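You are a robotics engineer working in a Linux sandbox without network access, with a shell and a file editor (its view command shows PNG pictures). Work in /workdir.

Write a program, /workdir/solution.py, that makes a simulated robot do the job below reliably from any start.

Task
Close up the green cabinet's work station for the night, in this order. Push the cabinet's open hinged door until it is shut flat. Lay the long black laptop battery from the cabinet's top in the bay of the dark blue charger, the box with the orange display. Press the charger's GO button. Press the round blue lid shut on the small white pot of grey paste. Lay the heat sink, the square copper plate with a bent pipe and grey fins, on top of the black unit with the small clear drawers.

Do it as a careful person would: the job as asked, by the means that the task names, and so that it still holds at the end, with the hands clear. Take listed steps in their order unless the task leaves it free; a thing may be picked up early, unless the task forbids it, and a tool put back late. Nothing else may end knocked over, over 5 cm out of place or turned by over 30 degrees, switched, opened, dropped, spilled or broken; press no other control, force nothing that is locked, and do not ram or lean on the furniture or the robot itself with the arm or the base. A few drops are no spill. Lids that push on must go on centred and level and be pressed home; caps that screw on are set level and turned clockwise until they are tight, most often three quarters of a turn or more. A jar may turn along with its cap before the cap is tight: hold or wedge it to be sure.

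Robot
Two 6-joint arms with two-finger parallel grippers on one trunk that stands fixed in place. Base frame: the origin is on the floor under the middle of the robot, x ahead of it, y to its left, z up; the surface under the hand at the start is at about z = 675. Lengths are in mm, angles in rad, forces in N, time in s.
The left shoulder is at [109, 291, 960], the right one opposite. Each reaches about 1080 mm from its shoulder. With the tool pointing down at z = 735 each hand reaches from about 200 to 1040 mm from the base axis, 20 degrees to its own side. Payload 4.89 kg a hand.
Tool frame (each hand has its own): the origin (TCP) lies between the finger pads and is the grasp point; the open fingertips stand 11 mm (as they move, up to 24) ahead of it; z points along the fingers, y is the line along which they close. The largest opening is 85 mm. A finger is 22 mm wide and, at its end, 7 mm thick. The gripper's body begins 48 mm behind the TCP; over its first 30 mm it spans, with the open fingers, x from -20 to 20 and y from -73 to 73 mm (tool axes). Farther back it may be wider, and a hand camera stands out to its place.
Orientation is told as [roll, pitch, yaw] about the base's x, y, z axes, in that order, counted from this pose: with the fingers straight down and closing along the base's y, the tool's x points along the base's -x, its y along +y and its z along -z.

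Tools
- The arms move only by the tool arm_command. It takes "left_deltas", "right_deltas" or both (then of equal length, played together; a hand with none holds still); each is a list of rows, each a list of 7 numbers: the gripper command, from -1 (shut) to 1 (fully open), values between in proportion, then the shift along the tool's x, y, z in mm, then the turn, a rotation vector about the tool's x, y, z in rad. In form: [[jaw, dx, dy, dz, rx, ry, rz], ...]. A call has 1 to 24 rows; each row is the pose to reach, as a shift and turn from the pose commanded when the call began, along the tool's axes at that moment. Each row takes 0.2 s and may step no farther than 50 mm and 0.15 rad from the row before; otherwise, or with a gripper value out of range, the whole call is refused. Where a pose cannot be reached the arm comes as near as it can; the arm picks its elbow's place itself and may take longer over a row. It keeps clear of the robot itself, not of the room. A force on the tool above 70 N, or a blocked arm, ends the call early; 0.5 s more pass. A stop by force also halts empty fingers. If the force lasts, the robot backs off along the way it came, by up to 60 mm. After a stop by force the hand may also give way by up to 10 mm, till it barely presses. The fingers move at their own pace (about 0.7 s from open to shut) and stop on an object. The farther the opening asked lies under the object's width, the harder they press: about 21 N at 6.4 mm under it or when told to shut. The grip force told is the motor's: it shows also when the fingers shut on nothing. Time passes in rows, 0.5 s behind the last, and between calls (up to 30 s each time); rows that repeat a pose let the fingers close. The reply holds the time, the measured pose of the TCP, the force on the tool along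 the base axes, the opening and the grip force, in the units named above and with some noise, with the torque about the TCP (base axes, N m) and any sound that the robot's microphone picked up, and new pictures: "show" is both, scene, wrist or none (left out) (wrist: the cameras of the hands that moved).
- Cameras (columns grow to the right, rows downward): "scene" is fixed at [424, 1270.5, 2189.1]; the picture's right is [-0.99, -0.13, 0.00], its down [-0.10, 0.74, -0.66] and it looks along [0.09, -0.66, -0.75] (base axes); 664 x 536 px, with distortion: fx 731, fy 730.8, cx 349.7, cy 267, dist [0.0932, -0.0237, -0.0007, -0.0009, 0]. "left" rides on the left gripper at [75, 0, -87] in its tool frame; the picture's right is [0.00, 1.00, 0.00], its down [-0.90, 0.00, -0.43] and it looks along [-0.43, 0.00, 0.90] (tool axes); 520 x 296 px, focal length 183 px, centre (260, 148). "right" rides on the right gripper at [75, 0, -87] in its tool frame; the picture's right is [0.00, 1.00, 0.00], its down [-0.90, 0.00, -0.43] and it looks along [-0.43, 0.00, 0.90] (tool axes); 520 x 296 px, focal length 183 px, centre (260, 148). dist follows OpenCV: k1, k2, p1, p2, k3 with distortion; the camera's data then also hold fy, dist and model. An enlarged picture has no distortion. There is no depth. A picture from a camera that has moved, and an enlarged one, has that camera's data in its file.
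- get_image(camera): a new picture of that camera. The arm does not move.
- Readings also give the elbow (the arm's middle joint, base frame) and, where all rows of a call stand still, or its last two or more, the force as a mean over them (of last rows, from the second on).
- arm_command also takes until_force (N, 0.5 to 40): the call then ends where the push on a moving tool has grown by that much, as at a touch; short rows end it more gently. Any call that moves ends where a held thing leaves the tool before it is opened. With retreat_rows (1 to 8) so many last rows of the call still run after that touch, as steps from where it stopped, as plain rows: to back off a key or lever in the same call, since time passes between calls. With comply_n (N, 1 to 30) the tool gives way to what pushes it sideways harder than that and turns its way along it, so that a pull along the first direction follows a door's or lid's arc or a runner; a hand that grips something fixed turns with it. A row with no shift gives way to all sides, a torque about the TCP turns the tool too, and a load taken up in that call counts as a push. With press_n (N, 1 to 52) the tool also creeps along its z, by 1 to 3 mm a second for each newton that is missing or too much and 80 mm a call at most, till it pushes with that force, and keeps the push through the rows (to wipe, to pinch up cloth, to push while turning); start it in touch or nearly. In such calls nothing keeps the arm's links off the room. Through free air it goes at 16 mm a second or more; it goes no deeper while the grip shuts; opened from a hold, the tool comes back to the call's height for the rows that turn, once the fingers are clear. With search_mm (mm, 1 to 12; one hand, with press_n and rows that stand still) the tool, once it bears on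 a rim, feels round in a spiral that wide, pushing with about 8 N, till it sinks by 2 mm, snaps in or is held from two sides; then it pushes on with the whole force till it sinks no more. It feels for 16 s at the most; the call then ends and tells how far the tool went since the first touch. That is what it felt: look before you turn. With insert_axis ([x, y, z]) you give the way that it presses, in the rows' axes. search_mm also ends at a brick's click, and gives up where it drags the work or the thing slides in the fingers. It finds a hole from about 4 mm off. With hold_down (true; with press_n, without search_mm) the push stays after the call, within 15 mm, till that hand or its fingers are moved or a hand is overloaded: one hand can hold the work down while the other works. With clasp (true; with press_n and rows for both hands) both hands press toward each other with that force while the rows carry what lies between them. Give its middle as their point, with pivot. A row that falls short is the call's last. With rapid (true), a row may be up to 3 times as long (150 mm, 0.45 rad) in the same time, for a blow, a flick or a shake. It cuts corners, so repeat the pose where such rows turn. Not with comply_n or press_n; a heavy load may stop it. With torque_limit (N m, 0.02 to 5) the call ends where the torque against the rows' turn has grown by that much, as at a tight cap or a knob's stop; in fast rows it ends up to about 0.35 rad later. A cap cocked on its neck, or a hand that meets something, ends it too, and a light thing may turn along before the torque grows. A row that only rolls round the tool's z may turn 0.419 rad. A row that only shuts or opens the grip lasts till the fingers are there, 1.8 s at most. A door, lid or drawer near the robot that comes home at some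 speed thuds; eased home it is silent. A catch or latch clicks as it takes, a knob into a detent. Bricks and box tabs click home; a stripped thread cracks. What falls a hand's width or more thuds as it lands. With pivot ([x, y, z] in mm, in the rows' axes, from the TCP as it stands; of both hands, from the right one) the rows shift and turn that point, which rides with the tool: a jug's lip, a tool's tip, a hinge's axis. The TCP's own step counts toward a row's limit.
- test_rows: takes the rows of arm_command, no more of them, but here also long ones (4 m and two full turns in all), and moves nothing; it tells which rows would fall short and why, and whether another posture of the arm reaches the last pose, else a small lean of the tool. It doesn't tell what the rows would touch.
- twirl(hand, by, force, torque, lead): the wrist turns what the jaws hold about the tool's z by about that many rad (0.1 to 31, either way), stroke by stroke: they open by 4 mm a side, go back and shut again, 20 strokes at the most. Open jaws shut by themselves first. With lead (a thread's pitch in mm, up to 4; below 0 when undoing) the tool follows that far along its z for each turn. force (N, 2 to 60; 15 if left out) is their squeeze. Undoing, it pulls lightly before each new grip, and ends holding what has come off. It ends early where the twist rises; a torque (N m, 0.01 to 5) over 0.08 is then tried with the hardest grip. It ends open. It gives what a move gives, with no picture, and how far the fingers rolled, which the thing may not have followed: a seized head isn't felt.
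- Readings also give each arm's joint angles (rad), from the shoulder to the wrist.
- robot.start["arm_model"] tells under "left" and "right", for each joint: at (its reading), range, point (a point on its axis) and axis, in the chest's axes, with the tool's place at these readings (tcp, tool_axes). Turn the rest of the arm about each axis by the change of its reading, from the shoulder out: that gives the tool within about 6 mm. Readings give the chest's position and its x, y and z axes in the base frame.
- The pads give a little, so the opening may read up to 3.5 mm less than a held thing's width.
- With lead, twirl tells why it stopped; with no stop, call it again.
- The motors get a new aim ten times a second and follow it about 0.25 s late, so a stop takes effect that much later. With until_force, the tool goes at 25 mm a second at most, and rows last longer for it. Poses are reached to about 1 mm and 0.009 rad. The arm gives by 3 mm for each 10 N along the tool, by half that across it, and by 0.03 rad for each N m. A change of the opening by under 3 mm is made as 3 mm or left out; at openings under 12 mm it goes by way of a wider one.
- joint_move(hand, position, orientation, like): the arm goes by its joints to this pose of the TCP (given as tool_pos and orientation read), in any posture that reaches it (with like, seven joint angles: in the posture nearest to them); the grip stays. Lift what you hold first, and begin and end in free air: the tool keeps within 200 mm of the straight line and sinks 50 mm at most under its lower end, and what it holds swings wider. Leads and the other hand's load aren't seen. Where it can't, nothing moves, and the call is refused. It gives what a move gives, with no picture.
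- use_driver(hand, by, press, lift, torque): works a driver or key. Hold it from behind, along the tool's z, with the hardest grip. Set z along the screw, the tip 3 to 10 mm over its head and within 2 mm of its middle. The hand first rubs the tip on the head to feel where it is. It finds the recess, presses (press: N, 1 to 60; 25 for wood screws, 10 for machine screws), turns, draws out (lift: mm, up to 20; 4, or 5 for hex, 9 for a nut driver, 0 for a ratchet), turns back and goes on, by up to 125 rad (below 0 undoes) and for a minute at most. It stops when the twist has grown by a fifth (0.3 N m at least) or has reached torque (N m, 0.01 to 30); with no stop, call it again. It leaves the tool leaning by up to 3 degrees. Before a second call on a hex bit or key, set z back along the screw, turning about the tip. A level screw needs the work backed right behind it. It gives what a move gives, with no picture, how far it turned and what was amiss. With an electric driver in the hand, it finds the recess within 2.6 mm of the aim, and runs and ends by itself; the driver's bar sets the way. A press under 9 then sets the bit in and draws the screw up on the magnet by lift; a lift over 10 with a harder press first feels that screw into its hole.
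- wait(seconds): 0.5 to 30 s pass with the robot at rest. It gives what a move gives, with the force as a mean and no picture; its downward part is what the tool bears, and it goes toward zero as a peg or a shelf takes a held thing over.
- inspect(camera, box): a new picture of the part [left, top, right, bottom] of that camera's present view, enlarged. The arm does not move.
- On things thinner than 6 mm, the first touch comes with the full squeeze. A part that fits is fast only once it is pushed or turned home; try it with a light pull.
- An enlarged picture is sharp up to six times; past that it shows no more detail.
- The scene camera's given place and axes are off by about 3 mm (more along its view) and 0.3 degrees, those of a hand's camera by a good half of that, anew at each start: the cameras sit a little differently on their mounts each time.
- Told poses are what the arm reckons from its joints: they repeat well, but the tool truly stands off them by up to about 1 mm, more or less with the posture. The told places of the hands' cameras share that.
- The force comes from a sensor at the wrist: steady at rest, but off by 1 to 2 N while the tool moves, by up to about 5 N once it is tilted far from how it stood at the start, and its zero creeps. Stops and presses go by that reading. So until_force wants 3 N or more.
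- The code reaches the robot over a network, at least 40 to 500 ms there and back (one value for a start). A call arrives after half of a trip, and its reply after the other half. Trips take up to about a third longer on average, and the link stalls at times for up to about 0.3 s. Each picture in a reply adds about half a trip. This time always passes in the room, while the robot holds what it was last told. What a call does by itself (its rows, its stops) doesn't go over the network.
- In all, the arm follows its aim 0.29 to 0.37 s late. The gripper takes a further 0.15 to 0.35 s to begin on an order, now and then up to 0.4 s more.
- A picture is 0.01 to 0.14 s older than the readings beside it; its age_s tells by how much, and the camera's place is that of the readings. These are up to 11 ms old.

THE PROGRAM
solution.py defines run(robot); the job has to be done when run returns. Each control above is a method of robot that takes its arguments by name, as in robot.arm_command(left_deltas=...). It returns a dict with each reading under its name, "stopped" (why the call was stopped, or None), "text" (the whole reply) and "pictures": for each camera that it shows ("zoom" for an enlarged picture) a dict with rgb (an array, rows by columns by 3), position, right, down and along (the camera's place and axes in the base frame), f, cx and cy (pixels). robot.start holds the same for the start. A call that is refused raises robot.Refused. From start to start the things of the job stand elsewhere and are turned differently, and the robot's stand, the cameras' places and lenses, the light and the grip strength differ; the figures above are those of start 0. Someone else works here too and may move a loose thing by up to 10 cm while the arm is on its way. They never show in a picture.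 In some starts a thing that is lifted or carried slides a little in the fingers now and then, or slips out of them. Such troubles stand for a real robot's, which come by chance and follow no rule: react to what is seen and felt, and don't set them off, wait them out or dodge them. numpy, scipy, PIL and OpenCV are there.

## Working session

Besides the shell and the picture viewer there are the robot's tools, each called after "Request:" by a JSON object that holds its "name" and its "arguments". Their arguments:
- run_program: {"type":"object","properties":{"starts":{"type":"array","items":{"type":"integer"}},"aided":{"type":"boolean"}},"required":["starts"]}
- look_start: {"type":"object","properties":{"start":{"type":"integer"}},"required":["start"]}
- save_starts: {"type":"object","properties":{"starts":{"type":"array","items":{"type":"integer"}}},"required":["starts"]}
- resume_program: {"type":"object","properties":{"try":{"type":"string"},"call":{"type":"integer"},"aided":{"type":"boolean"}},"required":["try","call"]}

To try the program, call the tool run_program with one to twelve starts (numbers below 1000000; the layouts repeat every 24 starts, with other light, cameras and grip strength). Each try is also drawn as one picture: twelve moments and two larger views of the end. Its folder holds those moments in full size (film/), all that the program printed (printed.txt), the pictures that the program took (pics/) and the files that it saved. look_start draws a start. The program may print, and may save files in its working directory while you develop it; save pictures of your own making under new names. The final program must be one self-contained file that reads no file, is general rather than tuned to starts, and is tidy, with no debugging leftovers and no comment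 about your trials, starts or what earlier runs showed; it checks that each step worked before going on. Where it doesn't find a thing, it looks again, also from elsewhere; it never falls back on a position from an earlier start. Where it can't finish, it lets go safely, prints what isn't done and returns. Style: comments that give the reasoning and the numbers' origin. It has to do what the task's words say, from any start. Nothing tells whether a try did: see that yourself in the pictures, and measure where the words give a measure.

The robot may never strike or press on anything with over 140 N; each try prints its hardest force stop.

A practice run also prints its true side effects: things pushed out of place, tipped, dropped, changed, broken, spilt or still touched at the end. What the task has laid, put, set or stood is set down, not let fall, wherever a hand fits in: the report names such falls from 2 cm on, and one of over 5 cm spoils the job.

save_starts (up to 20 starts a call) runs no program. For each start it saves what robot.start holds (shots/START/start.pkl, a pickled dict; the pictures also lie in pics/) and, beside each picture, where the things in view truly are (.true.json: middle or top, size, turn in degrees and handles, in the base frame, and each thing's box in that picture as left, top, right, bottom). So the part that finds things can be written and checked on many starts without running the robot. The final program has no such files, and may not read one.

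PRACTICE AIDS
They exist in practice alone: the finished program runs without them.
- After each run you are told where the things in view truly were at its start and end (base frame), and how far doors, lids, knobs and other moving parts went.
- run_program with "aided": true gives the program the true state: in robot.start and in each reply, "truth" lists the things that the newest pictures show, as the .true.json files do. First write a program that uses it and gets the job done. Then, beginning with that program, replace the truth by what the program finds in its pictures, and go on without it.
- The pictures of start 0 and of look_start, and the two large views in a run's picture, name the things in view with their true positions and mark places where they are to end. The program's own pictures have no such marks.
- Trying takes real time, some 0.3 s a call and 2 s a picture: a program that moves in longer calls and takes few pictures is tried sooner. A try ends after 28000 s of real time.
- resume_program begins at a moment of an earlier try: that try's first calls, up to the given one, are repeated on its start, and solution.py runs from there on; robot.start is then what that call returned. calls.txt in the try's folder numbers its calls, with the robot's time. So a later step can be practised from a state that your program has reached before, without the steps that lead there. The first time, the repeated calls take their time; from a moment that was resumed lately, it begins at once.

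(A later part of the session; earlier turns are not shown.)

```bash
cd /workdir && sed -n 1,420p dev/main.py
```

```text
"""Close up the green cabinet's work station for the night.

The right hand pushes the door shut; the left hand does the rest and carries the camera.
Things are found by their colour and shape in top views, and then measured by fitting their
outline to close pictures. Grasps and paths are chosen against a model of the arm and the room.

Lengths are in mm, forces in N. A pose is [x, y, z, roll, pitch, yaw] in the base frame. A thing's
frame has its origin in the middle of its foot. A hand's frame has its origin at the TCP, z up
toward the wrist, y along the closing line and x away from the camera.
"""
import collections
import itertools
import math

import cv2
import numpy as np
from scipy.spatial.transform import Rotation

TOP = 675.0                         # height of the cabinet's top, from the robot's data sheet
FLIP = np.diag([-1.0, 1.0, -1.0])   # turns hand axes into the robot's tool axes
OPEN = 85.0                         # largest opening
MARGIN = 5.0                        # room kept round the gripper, for the cameras' error
rad = math.radians


class Trouble(Exception):
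    """A step didn't work out; it is begun again from a new look at the room."""


# ---------------------------------------------------------------- poses

def pose(x=0.0, y=0.0, z=0.0, roll=0.0, pitch=0.0, yaw=0.0):
    return np.array([x, y, z, roll, pitch, yaw], float)


def axes(p):
    cr, cp, cy = (math.cos(a) for a in p[3:])
    sr, sp, sy = (math.sin(a) for a in p[3:])
    return np.array([[cy * cp, cy * sp * sr - sy * cr, cy * sp * cr + sy * sr],
                     [sy * cp, sy * sp * sr + cy * cr, sy * sp * cr - cy * sr],
                     [-sp, cp * sr, cp * cr]])


def pose_of(position, m):
    return pose(*position, math.atan2(m[2, 1], m[2, 2]), -math.asin(np.clip(m[2, 0], -1, 1)),
                math.atan2(m[1, 0], m[0, 0]))


def to_base(p, points):
    return np.asarray(points, float) @ axes(p).T + p[:3]


def to_local(p, points):
    return (np.asarray(points, float) - p[:3]) @ axes(p)


def compose(a, b):
    return pose_of(to_base(a, b[:3]), axes(a) @ axes(b))


def inverse(p):
    return pose_of(to_local(p, np.zeros(3)), axes(p).T)


def between(poses, step, turn=0.14):
    """The poses along straight lines through the given ones, without the first."""
    path = []
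    for a, b in zip(poses, poses[1:]):
        n = math.ceil(max(np.linalg.norm((b - a)[:3]) / step, np.abs(b - a)[3:].sum() / turn))
        path += [a + (b - a) * k / n for k in range(1, n + 1)]
    return path or [poses[-1]]


# ---------------------------------------------------------------- the things
# Sizes were measured in enlarged pictures and by touch.

def box(length, width, height, x=0.0, y=0.0, z=0.0):
    corners = np.array([(1, 1), (-1, 1), (-1, -1), (1, -1)]) * (length / 2, width / 2) + (x, y)
    return np.array([(*c, h) for h in (z, z + height) for c in corners])


def cylinder(radius, height):
    turns = np.linspace(0, 2 * math.pi, 40, endpoint=False)
    return np.array([(radius * math.cos(a), radius * math.sin(a), h) for h in (0, height) for a in turns])


def surface(part):
    """Points on the edges of a box or cylinder, close enough to stand for it in clearance tests."""
    foot, top = np.split(part, 2)
    rim = np.vstack([np.linspace(a, b, math.ceil(np.linalg.norm(b - a) / 10), endpoint=False)
                     for a, b in zip(foot, np.roll(foot, 1, axis=0))])
    return np.vstack([rim, rim + (top[0] - foot[0])])


class Thing:
    """A thing's shape and looks.

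    parts:   its convex bodies
    patches: (colour, body, weight) as seen from above; `around` is the same for a band round them
    turns:   the yaws to search, in degrees
    edges:   mixes of log red, green and blue that rise from the thing to what lies round it
    outline: the bodies whose outline that marks, if they aren't its parts
    slack:   how far its height, roll and pitch may be from those of lying flat
    """

    def __init__(self, name, parts, patches, around, turns, edges, outline=None, slack=(0.5, 0.003, 0.003), least=0.4):
        self.name, self.parts, self.patches, self.around = name, parts, patches, around
        self.outline = outline or parts
        self.turns, self.edges, self.slack, self.least = turns, np.array(edges, np.float32), slack, least
        self.corners = np.vstack(parts)
        self.points = np.vstack([surface(part) for part in parts])
        self.height = self.corners[:, 2].max()
        self.middle = (self.corners.min(0) + self.corners.max(0)) / 2
        self.radius = np.linalg.norm((self.corners - self.middle)[:, :2], axis=1).max()


GREENER, BLUER, BRIGHTER = (-0.5, 1, -0.5), (-0.7, -0.3, 1), (0.3, 0.3, 0.3)

# The cabinet is modelled by its top alone, x to the wall; the doors lie flush with its front edge.
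DEPTH, WIDTH = 575.0, 800.0
CABINET = Thing("cabinet", [box(DEPTH, WIDTH, 0)], [("green", box(DEPTH, WIDTH, 0), 1)], ("green", -1, 50),
                range(-12, 13, 3), [(0.5, -1, 0.5)], least=0.25)
DOOR_WIDTH, DOOR_TOP, HINGE_IN = 378.0, TOP - 25, 23.0

# The drawers face -x; their clear handles stand out 16 mm, from 40 mm above the foot on.
UNIT = Thing("drawer unit", [box(160, 400, 300)], [("plain", box(160, 400, 0), 3)], ("green", 1, 20),
             range(-12, 13, 3), [BRIGHTER], least=2.6)
HANDLES = box(16, 360, 240, x=-88, z=40)

# The white lettering tells the charger's front, -x, from its back. Its sides, like the battery's,
# mirror the green top, so the outline to go by is that of the upper face, inside its chamfer.
CHARGER = Thing("charger", [box(108, 240, 30)],
                [("plain", box(108, 240, 30), 1), ("pale", box(22, 108, 30, x=-31, y=53), 0.3)],
                ("plain", -1, 14), range(0, 360, 5), [GREENER, BLUER], [box(108, 240, 0, z=29)], (1, 0.005, 0.005))
BAY = pose(16.5, 0, 18, yaw=rad(-90))       # the battery's pose on the bay's floor
BAY_DEPTH = 12.0
BUTTON = np.array([-32.5, -80, 34])

# The battery's label is on its -x half; its contacts meet the bay's when it lies as BAY says.
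# It may rest with an end or a side on the cord or the cloth.
BATTERY_WIDTH = 50.0
BATTERY = Thing("battery", [box(208, BATTERY_WIDTH, 19)], [("black", box(208, BATTERY_WIDTH, 19), 1)],
                ("black", -1, 12), range(0, 180, 4), [GREENER, BLUER], [box(207.2, 49.2, 0, z=18)], (2, 0.05, 0.02))

POT = Thing("pot", [cylinder(22, 20)], [("pale", cylinder(22, 20), 1)], ("pale", -1, 12), [0], [GREENER])
LID_WIDTH = 48.6
LID = Thing("lid", [cylinder(LID_WIDTH / 2, 10)], [("sky", cylinder(LID_WIDTH / 2, 10), 1)],
            ("sky", -1, 12), [0], [(0, 1, -1)])
LID_SHUT = 23.0                             # height of the shut pot

# The heat sink's frame is in its plate; the pipe leaves along x and bends left into the fins.
PLATE, FINS = box(44, 44, 5), box(28, 53, 12, x=79, y=65)
SINK = Thing("heat sink", [PLATE, FINS],
             [("copper", PLATE, 0.6), ("copper", box(44, 5, 5, x=44), 0.15), ("plain", FINS, 0.3)],
             ("plain", -0.4, 10), range(0, 360, 5), [GREENER], slack=(1.5, 0.02, 0.02))


# ---------------------------------------------------------------- the gripper and the arm

def tip(width):
    """How far the fingertips stand ahead of the TCP: they swing on 57 mm links. Fits touches to 0.5 mm."""
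    return 24.2 - 57.15 + math.sqrt(57.15 ** 2 - (width / 2 - 5) ** 2)


def finger(width):
    """Cross-sections (z, half thickness, inner y, outer y) of one finger, measured from the side."""
    end, inner, spread = -tip(width), width / 2, width / OPEN
    knuckle = 62 + 13 * spread
    return np.array([(end, 11, inner, inner + 7), (end + 6, 11, inner, inner + 13),
                     (end + 38, 11, inner, inner + 13), (end + 42, 14, inner, inner + 31),
                     (62 + 20 * spread, 20, 0, knuckle), (100, 20, 0, knuckle)])


PALM = box(40, 50, 50, z=48)
MOUNTS = np.vstack([surface(box(34, 28, 34, x=-81, z=82)), surface(box(26, 36, 40, x=42, z=82))])


def gripper_points(width):
    sections = finger(width)
    heights = np.union1d(sections[:, 0], np.arange(sections[0, 0], 100, 8))
    half, inner, outer = (np.interp(heights, sections[:, 0], sections[:, k]) for k in (1, 2, 3))
    return np.vstack([MOUNTS] + [np.stack([sx * half, sy * y, heights], 1) for sx in (-1, 0, 1)
                                 for sy in (-1, 1) for y in (inner, (inner + outer) / 2, outer)])


def gripper_parts(width):
    """The convex bodies of the gripper that its own camera sees."""
    rings = [np.array([(sx * half, y, z) for sx in (-1, 1) for y in (inner, outer)])
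             for z, half, inner, outer in finger(width)]
    return [PALM] + [np.vstack(pair) * (1, side, 1) for pair in zip(rings, rings[1:]) for side in (-1, 1)]


def pinch(at, heading, lean, width):
    """The hand pose whose fingertips, at this opening, end over `at` with their lowest corner at its height.

    A positive lean takes the wrist toward the camera's side.
    """
    p = pose(pitch=-lean, yaw=heading)
    p[:3] = np.add(at, (0, 0, 11 * abs(math.sin(lean)))) + axes(p)[:, 2] * tip(width)
    return p


def backed(p, distance):
    """The pose drawn back along the fingers."""
    return compose(p, pose(z=distance))


class Hand:
    """One arm: its readings, its moves and its reach."""

    def __init__(self, robot, side):
        self.robot, self.side, self.reply = robot, side, robot.start
        self.opening = OPEN
        self.load = None            # the thing held, and its pose in the hand's frame
        self.aim = self.pose        # the pose commanded last, from which the next rows count
        model = robot.start["arm_model"][side]
        point, sideways = np.array(model["point"]), np.array(model["axis"][1])
        self.shoulder = point[0] + robot.start["chest position"]
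        self.upper, self.fore = (np.linalg.norm(np.cross(point[b] - point[a], sideways))
                                 for a, b in ((1, 3), (3, 4)))
        self.fore_aside, self.wrist_aside = ((point[k] - point[0]) @ sideways for k in (4, 5))
        self.wrist = abs((point[6] - point[4]) @ model["axis"][5])
        self.tool = abs((model["tcp"] - point[5]) @ model["tool_axes"][2])
        camera = robot.start["pictures"][side]
        self.eye = to_local(self.pose, camera["position"])
        self.eye_axes = np.array([camera[k] for k in ("right", "down", "along")]) @ axes(self.pose)
        self.lens = {k: camera[k] for k in ("f", "cx", "cy")}
        self.frame = np.array(camera["rgb"].shape[1::-1])

    @property
    def pose(self):
        return pose(*self.reply[self.side + "_tool_pos"], *self.reply[self.side + "_orientation"])

    @property
    def width(self):
        return self.reply[self.side + "_width"]

    def bringing(self, p):
        """The pose that brings the load to p."""
        return compose(p, inverse(self.load[1]))

    def heard(self, sound):
        return any(line.startswith("heard") and sound in line for line in self.reply["text"].splitlines())

    def links(self, p):
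        """Balls (centres, radii) that cover wrist and forearm at this pose; None if it is out of reach."""
        m = axes(p)
        up = m[:, 2]
        wrist = p[:3] + self.tool * up
        out = wrist - self.shoulder
        heading = math.atan2(out[1], out[0]) - math.asin(np.clip(self.wrist_aside / math.hypot(*out[:2]), -1, 1))
        ahead = np.array([math.cos(heading), math.sin(heading), 0])
        aside = np.array([-ahead[1], ahead[0], 0])
        link = np.cross(aside, up)
        link /= np.linalg.norm(link)
        inner = wrist - self.wrist * link
        far, high = (inner - self.shoulder) @ ahead, inner[2] - self.shoulder[2]
        span = math.hypot(far, high)
        twist = math.atan2(np.cross(link, m[:, 0]) @ up, link @ m[:, 0])
        # Folded tighter than this the arm meets its own base; the last joint ends at 3.05 rad.
        if not 230 < span < self.upper + self.fore - 6 or abs(twist) > 2.9:
            return None
        rise = math.atan2(high, far) + math.acos((span ** 2 + self.upper ** 2 - self.fore ** 2) / (2 * span * self.upper))
        elbow = self.shoulder + self.fore_aside * aside + self.upper * (math.cos(rise) * ahead + (0, 0, math.sin(rise)))
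        fore_end = inner + (self.fore_aside - self.wrist_aside) * aside
        chain = ((p[:3] + 135 * up, wrist + 20 * up, 41), (wrist, inner, 45), (inner, fore_end, 58), (fore_end, elbow, 55))
        return (np.vstack([np.linspace(a, b, 8) for a, b, _ in chain]), np.repeat([r for _, _, r in chain], 8))

    def send(self, poses, **options):
        """One call that leads through these poses. Gives the reason if it was stopped."""
        tool = axes(self.aim) @ FLIP
        rows = [[2 * self.opening / OPEN - 1, *((p[:3] - self.aim[:3]) @ tool),
                 *Rotation.from_matrix(tool.T @ axes(p) @ FLIP).as_rotvec()] for p in poses]
        try:
            self.reply = self.robot.arm_command(**{self.side + "_deltas": np.array(rows).tolist()}, **options)
        except self.robot.Refused as refusal:
            raise Trouble(str(refusal)) from None
        stopped = self.reply["stopped"]
        # Counting from the measured pose each time would add the arm's play twice.
        miss = np.abs(self.pose - poses[-1])
        self.aim = self.pose if stopped or miss[:3].max() > 2 or miss[3:].max() > 0.02 else poses[-1]
        if self.load and (self.width < 3 or "left the tool" in (stopped or "")):
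            lost, self.load = self.load[0], None
            raise Trouble(f"the {lost.name} slipped out of the fingers")
        return stopped

    def move(self, *goals, step=None, **options):
        """Straight lines through the goals, slower with a load. Tells whether a touch ended it."""
        path = between([self.aim, *goals], step or (25 if self.load else 45))
        for k in range(0, len(path), 24):
            stopped = self.send(path[k:k + 24], **options)
            if stopped and "left the tool" in stopped:      # what the fingertips had only pressed on
                return self.move(*goals, step=step, **options)
            if stopped and "as was asked" not in stopped:
                raise Trouble(stopped)
            if stopped:
                return True
        return False

    def feel(self, goal, force):
        """Go slowly toward the goal till the tool touches with this force. Tells whether it did."""
        return self.move(goal, step=4, until_force=force)

    def press(self, force, poses=()):
        """Bear straight down with this force for a second, and on through the given poses."""
        down = np.array([0, 0, -1.0]) @ axes(self.pose) @ FLIP
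        stopped = self.send([self.aim] * 6 + list(poses), press_n=force, insert_axis=down.tolist())
        if stopped:
            raise Trouble(stopped)

    def grip(self, opening):
        self.opening = opening
        self.send([self.aim] * 3)

    def look(self, points=None):
        """A picture from the hand's camera, enlarged to the given points if there are any."""
        if points is None:
            data = self.robot.get_image(camera=self.side)["pictures"][self.side]
        else:
            seen = (to_local(self.pose, points) - self.eye) @ self.eye_axes.T
            pixels = self.lens["f"] * seen[:, :2] / seen[:, 2:] + (self.lens["cx"], self.lens["cy"])
            low, high = np.clip([pixels.min(0) - 12, pixels.max(0) + 12], 0, self.frame)
            # The box keeps the frame's shape, and the picture is sharp up to six times.
            size = self.frame * np.clip(((high - low) / self.frame).max(), 0.25, 1)
            low = np.clip((low + high - size) / 2, 0, self.frame - size)
            data = self.robot.inspect(camera=self.side, box=[int(v) for v in (*low, *(low + size))])["pictures"]["zoom"]
        return Picture(data).without(self.pose, gripper_parts(self.width))


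# ---------------------------------------------------------------- vision

def ramp(value, low, high):
    return np.clip((value - low) / (high - low), 0, 1)


def colours(rgb):
    """Soft maps of the colours that tell the things apart. Brightness is counted from the cabinet's green."""
    r, g, b = cv2.split(rgb)
    green = ramp((g - np.maximum(r, b)) / (g + 15), 0.12, 0.28)
    gain = 160 / np.percentile(g[green > 0.9], 60) if (green > 0.9).mean() > 0.03 else 1.0
    blue = ramp((b - r) / (b + 15), 0.3, 0.45)
    copper = ramp((r - g) / (r + 15), 0.1, 0.25)
    plain = (1 - green) * (1 - blue)
    return {"green": green, "copper": copper, "plain": plain,
            "sky": blue * ramp(g * gain, 75, 95),
            "black": plain * (1 - ramp((r + g + b) / 3 * gain, 42, 62)),
            "pale": plain * (1 - copper) * ramp(g * gain, 75, 105)}


class Picture:
    """A picture with its camera, and the pixels of it that aren't taken by known things."""

    def __init__(self, data):
        self.data = data
        self.rgb = cv2.GaussianBlur(data["rgb"].astype(np.float32), (0, 0), 0.8)
        self.colour = colours(self.rgb)
        # In logarithms a hue's edge is as strong in the shade as in the light; the offset keeps the grain down.
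        self.tones = 100 * np.log(self.rgb + 25)
        self.free = np.ones(self.rgb.shape[:2], np.uint8)

    def depth(self, points):
        return (points - self.data["position"]) @ self.data["along"]

    def project(self, points):
        c = self.data
        depth = np.maximum(self.depth(points), 5)
        x, y = ((points - c["position"]) @ c[k] / depth for k in ("right", "down"))
        if c.get("dist") is not None:
            k1, k2, p1, p2, k3 = c["dist"]
            r2 = np.minimum(x * x + y * y, 1)
            bend = 1 + k1 * r2 + k2 * r2 ** 2 + k3 * r2 ** 3
            x, y = x * bend + 2 * p1 * x * y + p2 * (r2 + 2 * x * x), y * bend + p1 * (r2 + 2 * y * y) + 2 * p2 * x * y
        # Pixel centres lie at halves in the camera's data and at whole numbers in the array.
        return np.stack([c["cx"] + c["f"] * x, c["cy"] + c.get("fy", c["f"]) * y], -1) - 0.5

    def without(self, p, parts):
        """The same picture with these bodies blanked out, and 2.5 mm round them for the camera's error."""
        other = object.__new__(Picture)
        other.__dict__.update(self.__dict__, free=self.free.copy())
        for part in parts:
            points = to_base(p, part)
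            hull = cv2.convexHull(np.clip(self.project(points), -2e4, 2e4).astype(np.int32))
            rim = 2 + 2.5 * self.data["f"] / max(self.depth(points).mean(), 90)
            cv2.fillConvexPoly(other.free, hull, 0)
            cv2.polylines(other.free, [hull], True, 0, int(2 * rim))
        return other

    def read(self, image, pixels):
        pixels = np.clip(pixels, -1e4, 1e4).astype(np.float32)
        return cv2.remap(image, pixels[..., 0], pixels[..., 1], cv2.INTER_LINEAR)

    def shows(self, pixels):
        return self.read(self.free.astype(np.float32), pixels) > 0.99

    def share(self, colour, points):
        """How much of a colour there is at each of a grid of points; NaN where they can't be seen."""
        pixels = self.project(points)
        return np.where(self.shows(pixels), self.read(self.colour[colour], pixels), np.nan)


def search(thing, pictures, frame, extent, foot=TOP, cell=2.5, merge=np.mean):
    """Where the thing's colours match best in a top view of a rectangle. Gives the pose, or None.

    What can't be seen counts as a weak match, so that a partly hidden thing is found where it is.
    """
    xs, ys = (np.arange(-e / 2, e / 2 + cell, cell) for e in extent)
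    grid = to_base(frame, np.stack([*np.meshgrid(xs, ys, indexing="ij"), np.zeros((len(xs), len(ys)))], -1))
    grid[..., 2] = foot + thing.patches[0][1][:, 2].max()
    views = {colour: merge(np.ma.masked_invalid([p.share(colour, grid) for p in pictures]), 0).filled(0.3).astype(np.float32)
             for colour in {patch[0] for patch in thing.patches} | {thing.around[0]}}
    band = round(thing.around[2] / cell)
    half = math.ceil(np.linalg.norm(thing.corners[:, :2], axis=1).max() / cell) + band + 2
    disc = cv2.getStructuringElement(cv2.MORPH_ELLIPSE, (2 * band + 1,) * 2)
    best, found = thing.least, None
    for turn in thing.turns:
        kernels = {colour: np.zeros((2 * half + 1,) * 2, np.float32) for colour in views}
        body = np.zeros((2 * half + 1,) * 2, np.uint8)
        for colour, part, weight in thing.patches:
            outline = to_base(pose(yaw=rad(turn)), part)[:, 1::-1] / cell + half
            patch = cv2.fillConvexPoly(np.zeros_like(body), cv2.convexHull((outline * 16).astype(np.int32)), 1, shift=4)
```

```bash
cd /workdir && sed -n 420,800p dev/main.py
```

```text
            patch = cv2.fillConvexPoly(np.zeros_like(body), cv2.convexHull((outline * 16).astype(np.int32)), 1, shift=4)
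            kernels[colour] += patch / patch.sum() * weight
            body |= patch
        ring = cv2.dilate(body, disc) - body
        kernels[thing.around[0]] += ring / ring.sum() * thing.around[1]
        score = sum(cv2.filter2D(views[c], -1, kernels[c], borderType=cv2.BORDER_CONSTANT) for c in views)
        at = np.unravel_index(score.argmax(), score.shape)
        if score[at] > best:
            best, found = score[at], pose(*grid[at][:2], foot, yaw=frame[5] + rad(turn))
    return found


def outline_edges(thing, p, picture, reach):
    """Points of the thing's outline in view, and the edges that the picture has within `reach` mm of them.

    Gives the points (thing's frame), their outward normals, the edges' pixels, the edges' strength
    and the mm that a pixel spans there.
    """
    points, normals = [], []
    for part in thing.outline:
        pixels = picture.project(to_base(p, part))
        hull = cv2.convexHull(pixels.astype(np.float32), returnPoints=False)[:, 0]
        for a, b in zip(hull, np.roll(hull, -1)):
            side = pixels[b] - pixels[a]
            length = np.linalg.norm(side)
            n = int(np.clip(length / 4, 1, 100))
            if length > 1:
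                points.append(part[a] + np.outer((np.arange(n) + 0.5) / n, part[b] - part[a]))
                normals.append(np.tile((side[1] / length, -side[0] / length), (n, 1)))
    points, normals = np.vstack(points), np.vstack(normals)
    placed = to_base(p, points)
    pixels, scale = picture.project(placed), np.maximum(picture.depth(placed), 5) / picture.data["f"]
    span = np.clip(reach / scale, 2, 40)
    offsets = np.arange(-math.ceil(span.max()) - 2, math.ceil(span.max()) + 2.1, 0.5)
    lines = pixels[:, None] + offsets[:, None] * normals[:, None]
    shown = picture.shows(lines)
    profile = picture.read(picture.tones, lines) @ thing.edges.T
    rise = (profile[:, 6:] - profile[:, :-6]).max(2) * (shown[:, 6:] & shown[:, :-6])
    offsets = offsets[3:-3]
    nearness = np.clip(1 - 0.5 * (offsets / span[:, None]) ** 2, 0, 1) * (np.abs(offsets) <= span[:, None])
    peak = np.clip((rise * nearness).argmax(1), 2, len(offsets) - 3)
    before, at, after = (rise[np.arange(len(peak)), peak + k] for k in (-2, 0, 2))
    found = offsets[peak] + np.clip(0.5 * (after - before) / np.maximum(2 * at - before - after, 1e-3), -1, 1)
    middle = shown.shape[1] // 2
    visible = shown[:, middle - 4:middle + 5].all(1)
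    return [v[visible] for v in (points, normals, pixels + found[:, None] * normals, at, scale)]


def fit(thing, pictures, guess, reach=10.0, slack=None):
    """The pose at which the thing's outline lies on the pictures' edges; None if they don't bear it out."""
    turn = 0.1 if len(thing.turns) > 1 else 1e-4
    prior = 1 / np.array([reach, reach, *(slack or thing.slack), turn]) ** 2
    p = guess.copy()
    for shrink in (1, 1, 0.6, 0.4, 0.3, 0.2, 0.2):
        matches = [(picture, *outline_edges(thing, p, picture, max(reach * shrink, 1.5))) for picture in pictures]

        def misses(q):
            return np.concatenate([((picture.project(to_base(q, points)) - edges) * normals).sum(1) * scale
                                   for picture, points, normals, edges, _, scale in matches])

        strength, scale = (np.concatenate([m[k] for m in matches]) for k in (4, 5))
        if len(scale) < 20:
            return None
        noise = np.maximum(0.5, 0.8 * scale)
        nudges = np.diag([0.1] * 3 + [1e-3] * 3)
        slopes = np.stack([(misses(p + n) - misses(p)) / n.sum() for n in nudges], 1)
        for _ in range(4):
            miss = misses(p)
            # Faint edges count less, and those far from the outline hardly at all.
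            weight = ramp(strength, 10, 30) / (1 + (miss / np.maximum(noise, reach * shrink / 3)) ** 2) ** 2
            # Neighbouring points share their errors, so four of them count as one.
            weight = weight / (4 * noise ** 2)
            information = slopes.T @ (slopes * weight[:, None]) + np.diag(prior)
            p = p - np.linalg.solve(information, slopes.T @ (weight * miss) + prior * (p - guess))
    agree = np.mean((np.abs(misses(p)) < 2 * noise) & (strength > 18))
    doubt = np.sqrt(np.diag(np.linalg.inv(information))[:2]).max()
    return p if agree > 0.5 and doubt < 2.5 else None


def by_label(battery, picture):
    """The battery's pose, turned end for end if the white print shows on its other half."""
    half = np.array([[(x, y, BATTERY.height) for x in range(15, 96)] for y in range(-17, 18)])
    contrast = []
    for side in (1, -1):
        pixels = picture.project(to_base(battery, half * (side, 1, 1)))
        tones = picture.read(picture.tones, pixels)[picture.shows(pixels)]
        contrast.append(np.ptp(np.percentile(tones.mean(1), (50, 98))) if len(tones) > 300 else 30)
    return compose(battery, pose(yaw=math.pi * (contrast[0] > contrast[1])))


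def door_angle(picture, cabinet):
    """How far the door stands open, from the outer edge of its top, green against the floor.

    Under 2.5 degrees that edge can't be told from the cabinet's own, and the angle is given as zero.
    """
    for degrees in np.arange(110, 2.4, -0.5):
        door = door_pose(cabinet, rad(degrees))
        lines = [[(x, -y, 0) for y in np.arange(180, DOOR_WIDTH - 10, 10)] for x in (5, -5)]
        inside, outside = picture.share("green", to_base(door, lines))
        if np.nan_to_num(inside - outside).mean() > 0.7:
            return rad(degrees)
    return 0.0


def door_pose(cabinet, angle):
    """The door's frame: at the top of its hinge, the leaf along -y, its outer face toward -x."""
    return compose(cabinet, pose(-DEPTH / 2, WIDTH / 2 - HINGE_IN, DOOR_TOP - TOP, yaw=-angle))


# ---------------------------------------------------------------- planning

Grasp = collections.namedtuple("Grasp", "pose width opening cost")      # pose in the thing's frame
Goal = collections.namedtuple("Goal", "pose standoff")                  # the thing's pose; where the hand looks from

# The battery is taken 12 mm off its middle, which brings its near end into the camera's view. The
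# deep grip holds it level; the shallow one keeps clear of the cord and the cloth's folds.
BATTERY_GRASPS = [Grasp(pinch((-12 * math.cos(heading), 0, height), heading, rad(lean), BATTERY_WIDTH),
                        BATTERY_WIDTH, BATTERY_WIDTH + 16, lean / 10 + height)
                  for lean in (0, 10, 20) for heading in (0, math.pi) for height in (5, 9)]
# Where its middle can't be reached, it is pulled out by an end, the wrist leaning outward.
BATTERY_ENDS = [Grasp(pinch((-off * math.cos(heading), 0, 9), heading, rad(lean), BATTERY_WIDTH),
                      BATTERY_WIDTH, BATTERY_WIDTH + 13, off / 10 + lean / 10)
                for off in (60, 76, 92) for lean in (20, 35) for heading in (0, math.pi)]
LID_GRASPS = [Grasp(pinch((0, 0, 1.5), rad(heading), rad(lean), LID_WIDTH), LID_WIDTH, LID_WIDTH + gap,
                    lean / 10 + (20 - gap) / 10)
              for lean in (0, 15) for heading in range(-150, 151, 30) for gap in (20, 12)]
# The arm reaches the unit's top only with a leaning hand. The fins give a deeper hold than the plate.
SINK_GRASPS = [Grasp(pinch(at, rad(heading + back), rad(lean), width), width, width + gap,
                     cost + abs(lean - 25) / 20 + (20 - gap) / 10)
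               for at, heading, width, cost in (((79, 58, 1.5), 90, 28, 0), ((0, 0, 1), 0, 44, 3))
               for back in (0, 180) for lean in (25, 15, 35, 45) for gap in (20, 12)]


def distance(points, p, part):
    """Distance of each point from the box round a body; below zero inside."""
    local = to_local(p, points)
    out = np.maximum(part.min(0) - local, local - part.max(0))
    return np.linalg.norm(np.maximum(out, 0), axis=1) + np.minimum(out.max(1), 0)


class Room:
    """Where everything was last seen, and what a hand can do among it."""

    def __init__(self):
        self.at = {}

    def bodies(self, skip):
        cabinet = self.at[CABINET]
        # The top is set low so that fingertips may go down to it. Plug and cord stand out from the wall.
        yield cabinet, box(DEPTH, WIDTH, TOP, z=-TOP - MARGIN - 8)
        yield cabinet, box(100, 3000, 2000, x=DEPTH / 2 + 58, z=-TOP)
        yield cabinet, box(100, 3000, 220, x=DEPTH / 2 + 25, z=50)
        for thing, p in self.at.items():
            if thing is not CABINET and thing not in skip:
                for part in thing.parts + [HANDLES] * (thing is UNIT):
                    yield p, part

    def gap(self, points, radii=0.0, skip=()):
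        return min((distance(points, p, part) - radii).min() for p, part in self.bodies(skip))

    def clearance(self, hand, p, opening, skip=()):
        """The room left round arm, gripper and load at a pose; minus infinity out of reach."""
        links = hand.links(p)
        if links is None:
            return -math.inf
        points = gripper_points(opening)
        if hand.load:
            points = np.vstack([points, to_base(hand.load[1], hand.load[0].points)])
        radii = np.concatenate([links[1], np.zeros(len(points))])
        return self.gap(np.vstack([links[0], to_base(p, points)]), radii, skip)

    def is_free(self, hand, poses, opening, skip=(), margin=MARGIN):
        return all(self.clearance(hand, p, opening, skip) > margin for p in [poses[0]] + between(poses, 15))

    def route(self, hand, goal):
        """The lowest free way to a pose: straight, over things, or by way of the open front of the top."""
        start = hand.pose
        opening = max(hand.opening, hand.width)
        # Where the hand begins or ends close to something, the way must only get no closer.
        margin = min(12, *(self.clearance(hand, p, opening) - 0.5 for p in (start, goal)))
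        front = to_base(self.at[CABINET], (-110, 0, 0))[0]
        for drawn, height in sorted(itertools.product((0, 60, 130, 300), (0, 70, 110, 200, 345, 400)),
                                    key=lambda detour: detour[0] / 4 + detour[1]):
            a, b = (p + pose(-np.clip(p[0] - front, 0, drawn), 0, max(TOP + height - p[2], 0)) for p in (start, goal))
            level = pose(z=max(a[2], b[2]))
            for way in ([a, b], [a, np.where(level, level, a), np.where(level, level, b)]):
                if np.isfinite(margin) and self.is_free(hand, [start, *way, goal], opening, margin=margin):
                    return [*way, goal]
        raise Trouble("no free way for the arm")

    def footing(self, thing, p):
        """The height that a thing lies at if its middle is at p: one that slipped may be on the charger or the pot."""
        for other in (CHARGER, POT):
            if other is not thing and other in self.at and distance(
                    [(*p[:2], TOP + 10)], self.at[other], other.parts[0])[0] < -2:
                return TOP + other.height
        return TOP

    def viewpoints(self, hand, thing):
        """Free hand poses from which the camera has the thing clear of the fingers and of the unit.

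        The steepest come first; beside the unit, those are from above its top.
        """
        target = to_base(self.at[thing], thing.middle)
        near = max(190, 150 + thing.radius)
        for slant, heading, far in sorted(itertools.product((5, 15, 25, 40), range(-90, 91, 30), (near, 440)),
                                          key=lambda view: view[0] + abs(view[1]) / 5 + view[2] / 15):
            p = pose(pitch=-rad(slant - 10), yaw=rad(heading))
            eye = target + axes(pose(pitch=-rad(slant), yaw=p[5]))[:, 2] * far
            p[:3] = eye - axes(p) @ hand.eye
            if (self.clearance(hand, p, OPEN) > 15
                    and distance(np.linspace(target, eye, 20), self.at[UNIT], UNIT.parts[0]).min() > 3):
                yield p

    def can_grasp(self, hand, thing, at, grasp, margin=MARGIN):
        # The way down is felt, so the fingertips need no margin below them.
        p = compose(at, grasp.pose) + pose(z=MARGIN)
        return (self.is_free(hand, [p, backed(p, 80)], grasp.opening, [thing], margin)
                and self.is_free(hand, [p, p + pose(z=45)], grasp.width, [thing], margin))

    def placing(self, hand, thing, held, width, goals, onto):
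        """The first goal that the hand can reach with the thing lying in it as `held`; None if there is none."""
        for goal in goals:
            p = compose(goal.pose, inverse(held))
            standoff = p + pose(*axes(pose(yaw=p[5])) @ goal.standoff)
            above = p + pose(z=goal.standoff[2])
            if (self.is_free(hand, [p, above, standoff], width, [thing, onto])
                    and self.is_free(hand, [p, p + pose(z=45)], width + 12, [thing, onto])
                    and self.gap(to_base(compose(standoff, held), thing.points), skip=[thing]) > MARGIN):
                return goal, standoff
        return None

    def slide_plan(self, hand, thing, grasps, holds, moves):
        """The first move after which the thing can be grasped, and that one of the holds can make.

        A move is a change of pose, and the end of the thing (1, -1, or 0 for any) that the hold must be at.
        Gives the hold and the thing's poses on the way, or None.
        """
        start = self.at[thing]
        room = min(MARGIN, self.gap(to_base(start, thing.points), skip=[thing]) - 1)
        holds = [hold for hold in holds if self.can_grasp(hand, thing, start, hold)]
        for move, side in moves:
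            end, usable = start + move, [hold for hold in holds if hold.pose[0] * side >= 0]
            outline = to_local(self.at[CABINET], to_base(end, thing.corners))[:, :2]
            if (not usable or (np.abs(outline) > (DEPTH / 2 + 5, WIDTH / 2 - 20)).any()
                    or self.gap(to_base(end, thing.points), skip=[thing]) < room
                    or not any(self.can_grasp(hand, thing, end, grasp, MARGIN + 7) for grasp in grasps)):
                continue
            way = [start] + between([start, end], 10, 0.07)
            if all(self.gap(to_base(p, thing.points), skip=[thing]) >= room for p in way):
                for hold in usable:
                    if self.is_free(hand, [compose(p, hold.pose) for p in way], hold.opening, [thing]):
                        return hold, way
        return None

    def pull_plan(self, hand, thing, grasps, holds):
        """The shortest pull by an end. The other end trails, so the fingers have hardly any twist to bear."""
        pulls = sorted(itertools.product(range(20, 161, 10), np.radians(range(-30, 31, 5)), (1, -1)),
                       key=lambda pull: pull[0] + 170 * abs(pull[1]))
        m, half = axes(self.at[thing]), thing.radius
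        moves = [(pose(*m @ (length - half * (1 - math.cos(turn)), half * math.sin(turn), 0) * side, yaw=turn), side)
                 for length, turn, side in pulls]
        return self.slide_plan(hand, thing, grasps, holds, moves)

    def drag_plan(self, hand, thing, grasps, holds):
        """The shortest slide in any direction, with the fingertips on the thing's top."""
        steps = range(-120, 121, 10)
        drags = sorted(itertools.product(steps, steps, range(-30, 31, 10)), key=lambda m: math.hypot(*m[:2]) + abs(m[2]))
        moves = [(pose(dx, dy, yaw=rad(turn)), 0) for dx, dy, turn in drags if math.hypot(dx, dy) > 15]
        return self.slide_plan(hand, thing, grasps, holds, moves)


def drag_hold(at, heading, lean, opening, cost=0):
    """Fingertips set on a thing's top, with their lowest corner on the point."""
    ahead = 11 * math.cos(lean) * np.array([math.cos(heading), math.sin(heading), 0]) * (lean > 0)
    return Grasp(pinch(at + ahead, heading, lean, opening), opening, opening, cost)


# Two fingertips spread along the battery steer it; in tight places they move toward its free side.
BATTERY_HOLDS = [drag_hold((along, -inward * side, 19), rad(90 * side), rad(lean), 76)
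                 for inward in (0, 7, 13) for along in (0, 25, -25) for lean in (20, 30, 40) for side in (1, -1)]
SINK_HOLDS = [drag_hold((0, 0, 5), rad(heading), rad(lean), 20) for lean in (20, 35) for heading in range(0, 360, 45)]


# ---------------------------------------------------------------- the job

class Station:
    def __init__(self, robot):
        self.robot, self.room = robot, Room()
        self.left, self.right = Hand(robot, "left"), Hand(robot, "right")
        self.at = self.room.at
        self.picture = None         # the last close picture
        self.origin = None          # the hand's pose where it took up its load
        self.failures = 0

    # -------- moving and looking

    def travel(self, goal, opening=None):
        hand = self.left
        if opening is not None and opening < hand.opening:
            hand.opening = opening
        hand.move(*self.room.route(hand, goal))
        if opening is not None and abs(hand.width - opening) > 2:
            hand.grip(opening)

    def overview(self, x, y, lean, heading=0):
        """A wide picture with the camera high over a point of the top, above the unit's height."""
        p = pose(pitch=-rad(lean), yaw=self.at[CABINET][5] + rad(heading))
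        p[:3] = to_base(self.at[CABINET], (x, y, 470)) - axes(p) @ self.left.eye
        self.travel(p, OPEN)
        return self.left.look()

    def door_view(self):
        return self.overview(-DEPTH / 2, 110, -20)

    def find_furniture(self):
        hands = (self.left, self.right)
        pictures = [hand.look() for hand in hands] + [Picture(self.robot.get_image(camera="scene")["pictures"]["scene"])]
        # Only the top is green at its own height from every side.
        cabinet = search(CABINET, pictures, pose(750, 0, TOP), (1200, 1800), cell=8, merge=np.min)
        if cabinet is None:
            raise Trouble("the cabinet isn't in view")
        self.at[CABINET] = cabinet
        aside = 25 * self.failures
        pictures = [self.overview(-195, 180 + aside, 0), self.overview(-250, 130 - aside, 30)]
        cabinet = fit(CABINET, pictures, cabinet, 40)
        if cabinet is None:
            raise Trouble("the cabinet's edges aren't clear")
        unit = search(UNIT, pictures[1:], cabinet, (DEPTH, WIDTH), cell=4)
        if unit is not None:
            unit = fit(UNIT, pictures[1:] + [self.left.look(to_base(unit, UNIT.corners))], unit, 15)
        if unit is None:
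            raise Trouble("the drawer unit isn't in view")
        self.at[CABINET], self.at[UNIT] = cabinet, unit

    def survey(self, needed, wanted=()):
        """Find things roughly, from further viewpoints for as long as a needed one is missing."""
        missing = [*needed, *wanted]
        views = [(-195, 180, 0), (-60, 230, 0), (-150, -20, 0), (-40, 330, -10, -60)]
        for view in views:
            picture = self.overview(*view).without(self.at[UNIT], UNIT.parts)
            for thing in list(missing):
                found = search(thing, [picture], self.at[CABINET], (DEPTH + 20, WIDTH))
                if found is None:
                    self.at.pop(thing, None)
                else:
                    self.at[thing] = pose(*found[:2], self.room.footing(thing, found), yaw=found[5])
                    missing.remove(thing)
            if not set(needed) & set(missing):
                return
        raise Trouble(f"the {missing[0].name} isn't in view")

    def measure(self, thing, picture=None):
        """Find the thing exactly, in a close picture of where it was. Tells whether it was there."""
        last = self.at[thing]
        middle = pose(*to_base(last, thing.middle), yaw=self.at[CABINET][5])
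        if picture is None:
            picture = self.left.look(to_base(last, thing.middle + (thing.corners - thing.middle) * (1 + 25 / thing.radius)))
        picture = picture.without(self.at[UNIT], UNIT.parts)
        foot = last[2]
        for _ in range(2):
            found = search(thing, [picture], middle, (2 * thing.radius + 90,) * 2, foot, cell=2)
            if found is None:
                return False
            foot = self.room.footing(thing, found)
        # On another thing it may lie aslant, part way down into the bay or over the pot's rim.
        found = fit(thing, [picture], found, slack=(6, 0.1, 0.05) if foot > TOP else None)
        if found is None:
            return False
        if thing is BATTERY:
            found = by_label(found, picture)
        # One picture tells the place of the upper face well, its height and slope poorly.
        self.at[thing] = pose(*to_base(found, (0, 0, thing.height))[:2], foot, yaw=found[5])
        self.picture = picture
        return True

    def locate(self, thing):
        views = list(self.room.viewpoints(self.left, thing))
        for view in views[self.failures % 3::4][:2]:
            self.travel(view, OPEN)
            if self.measure(thing):
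```

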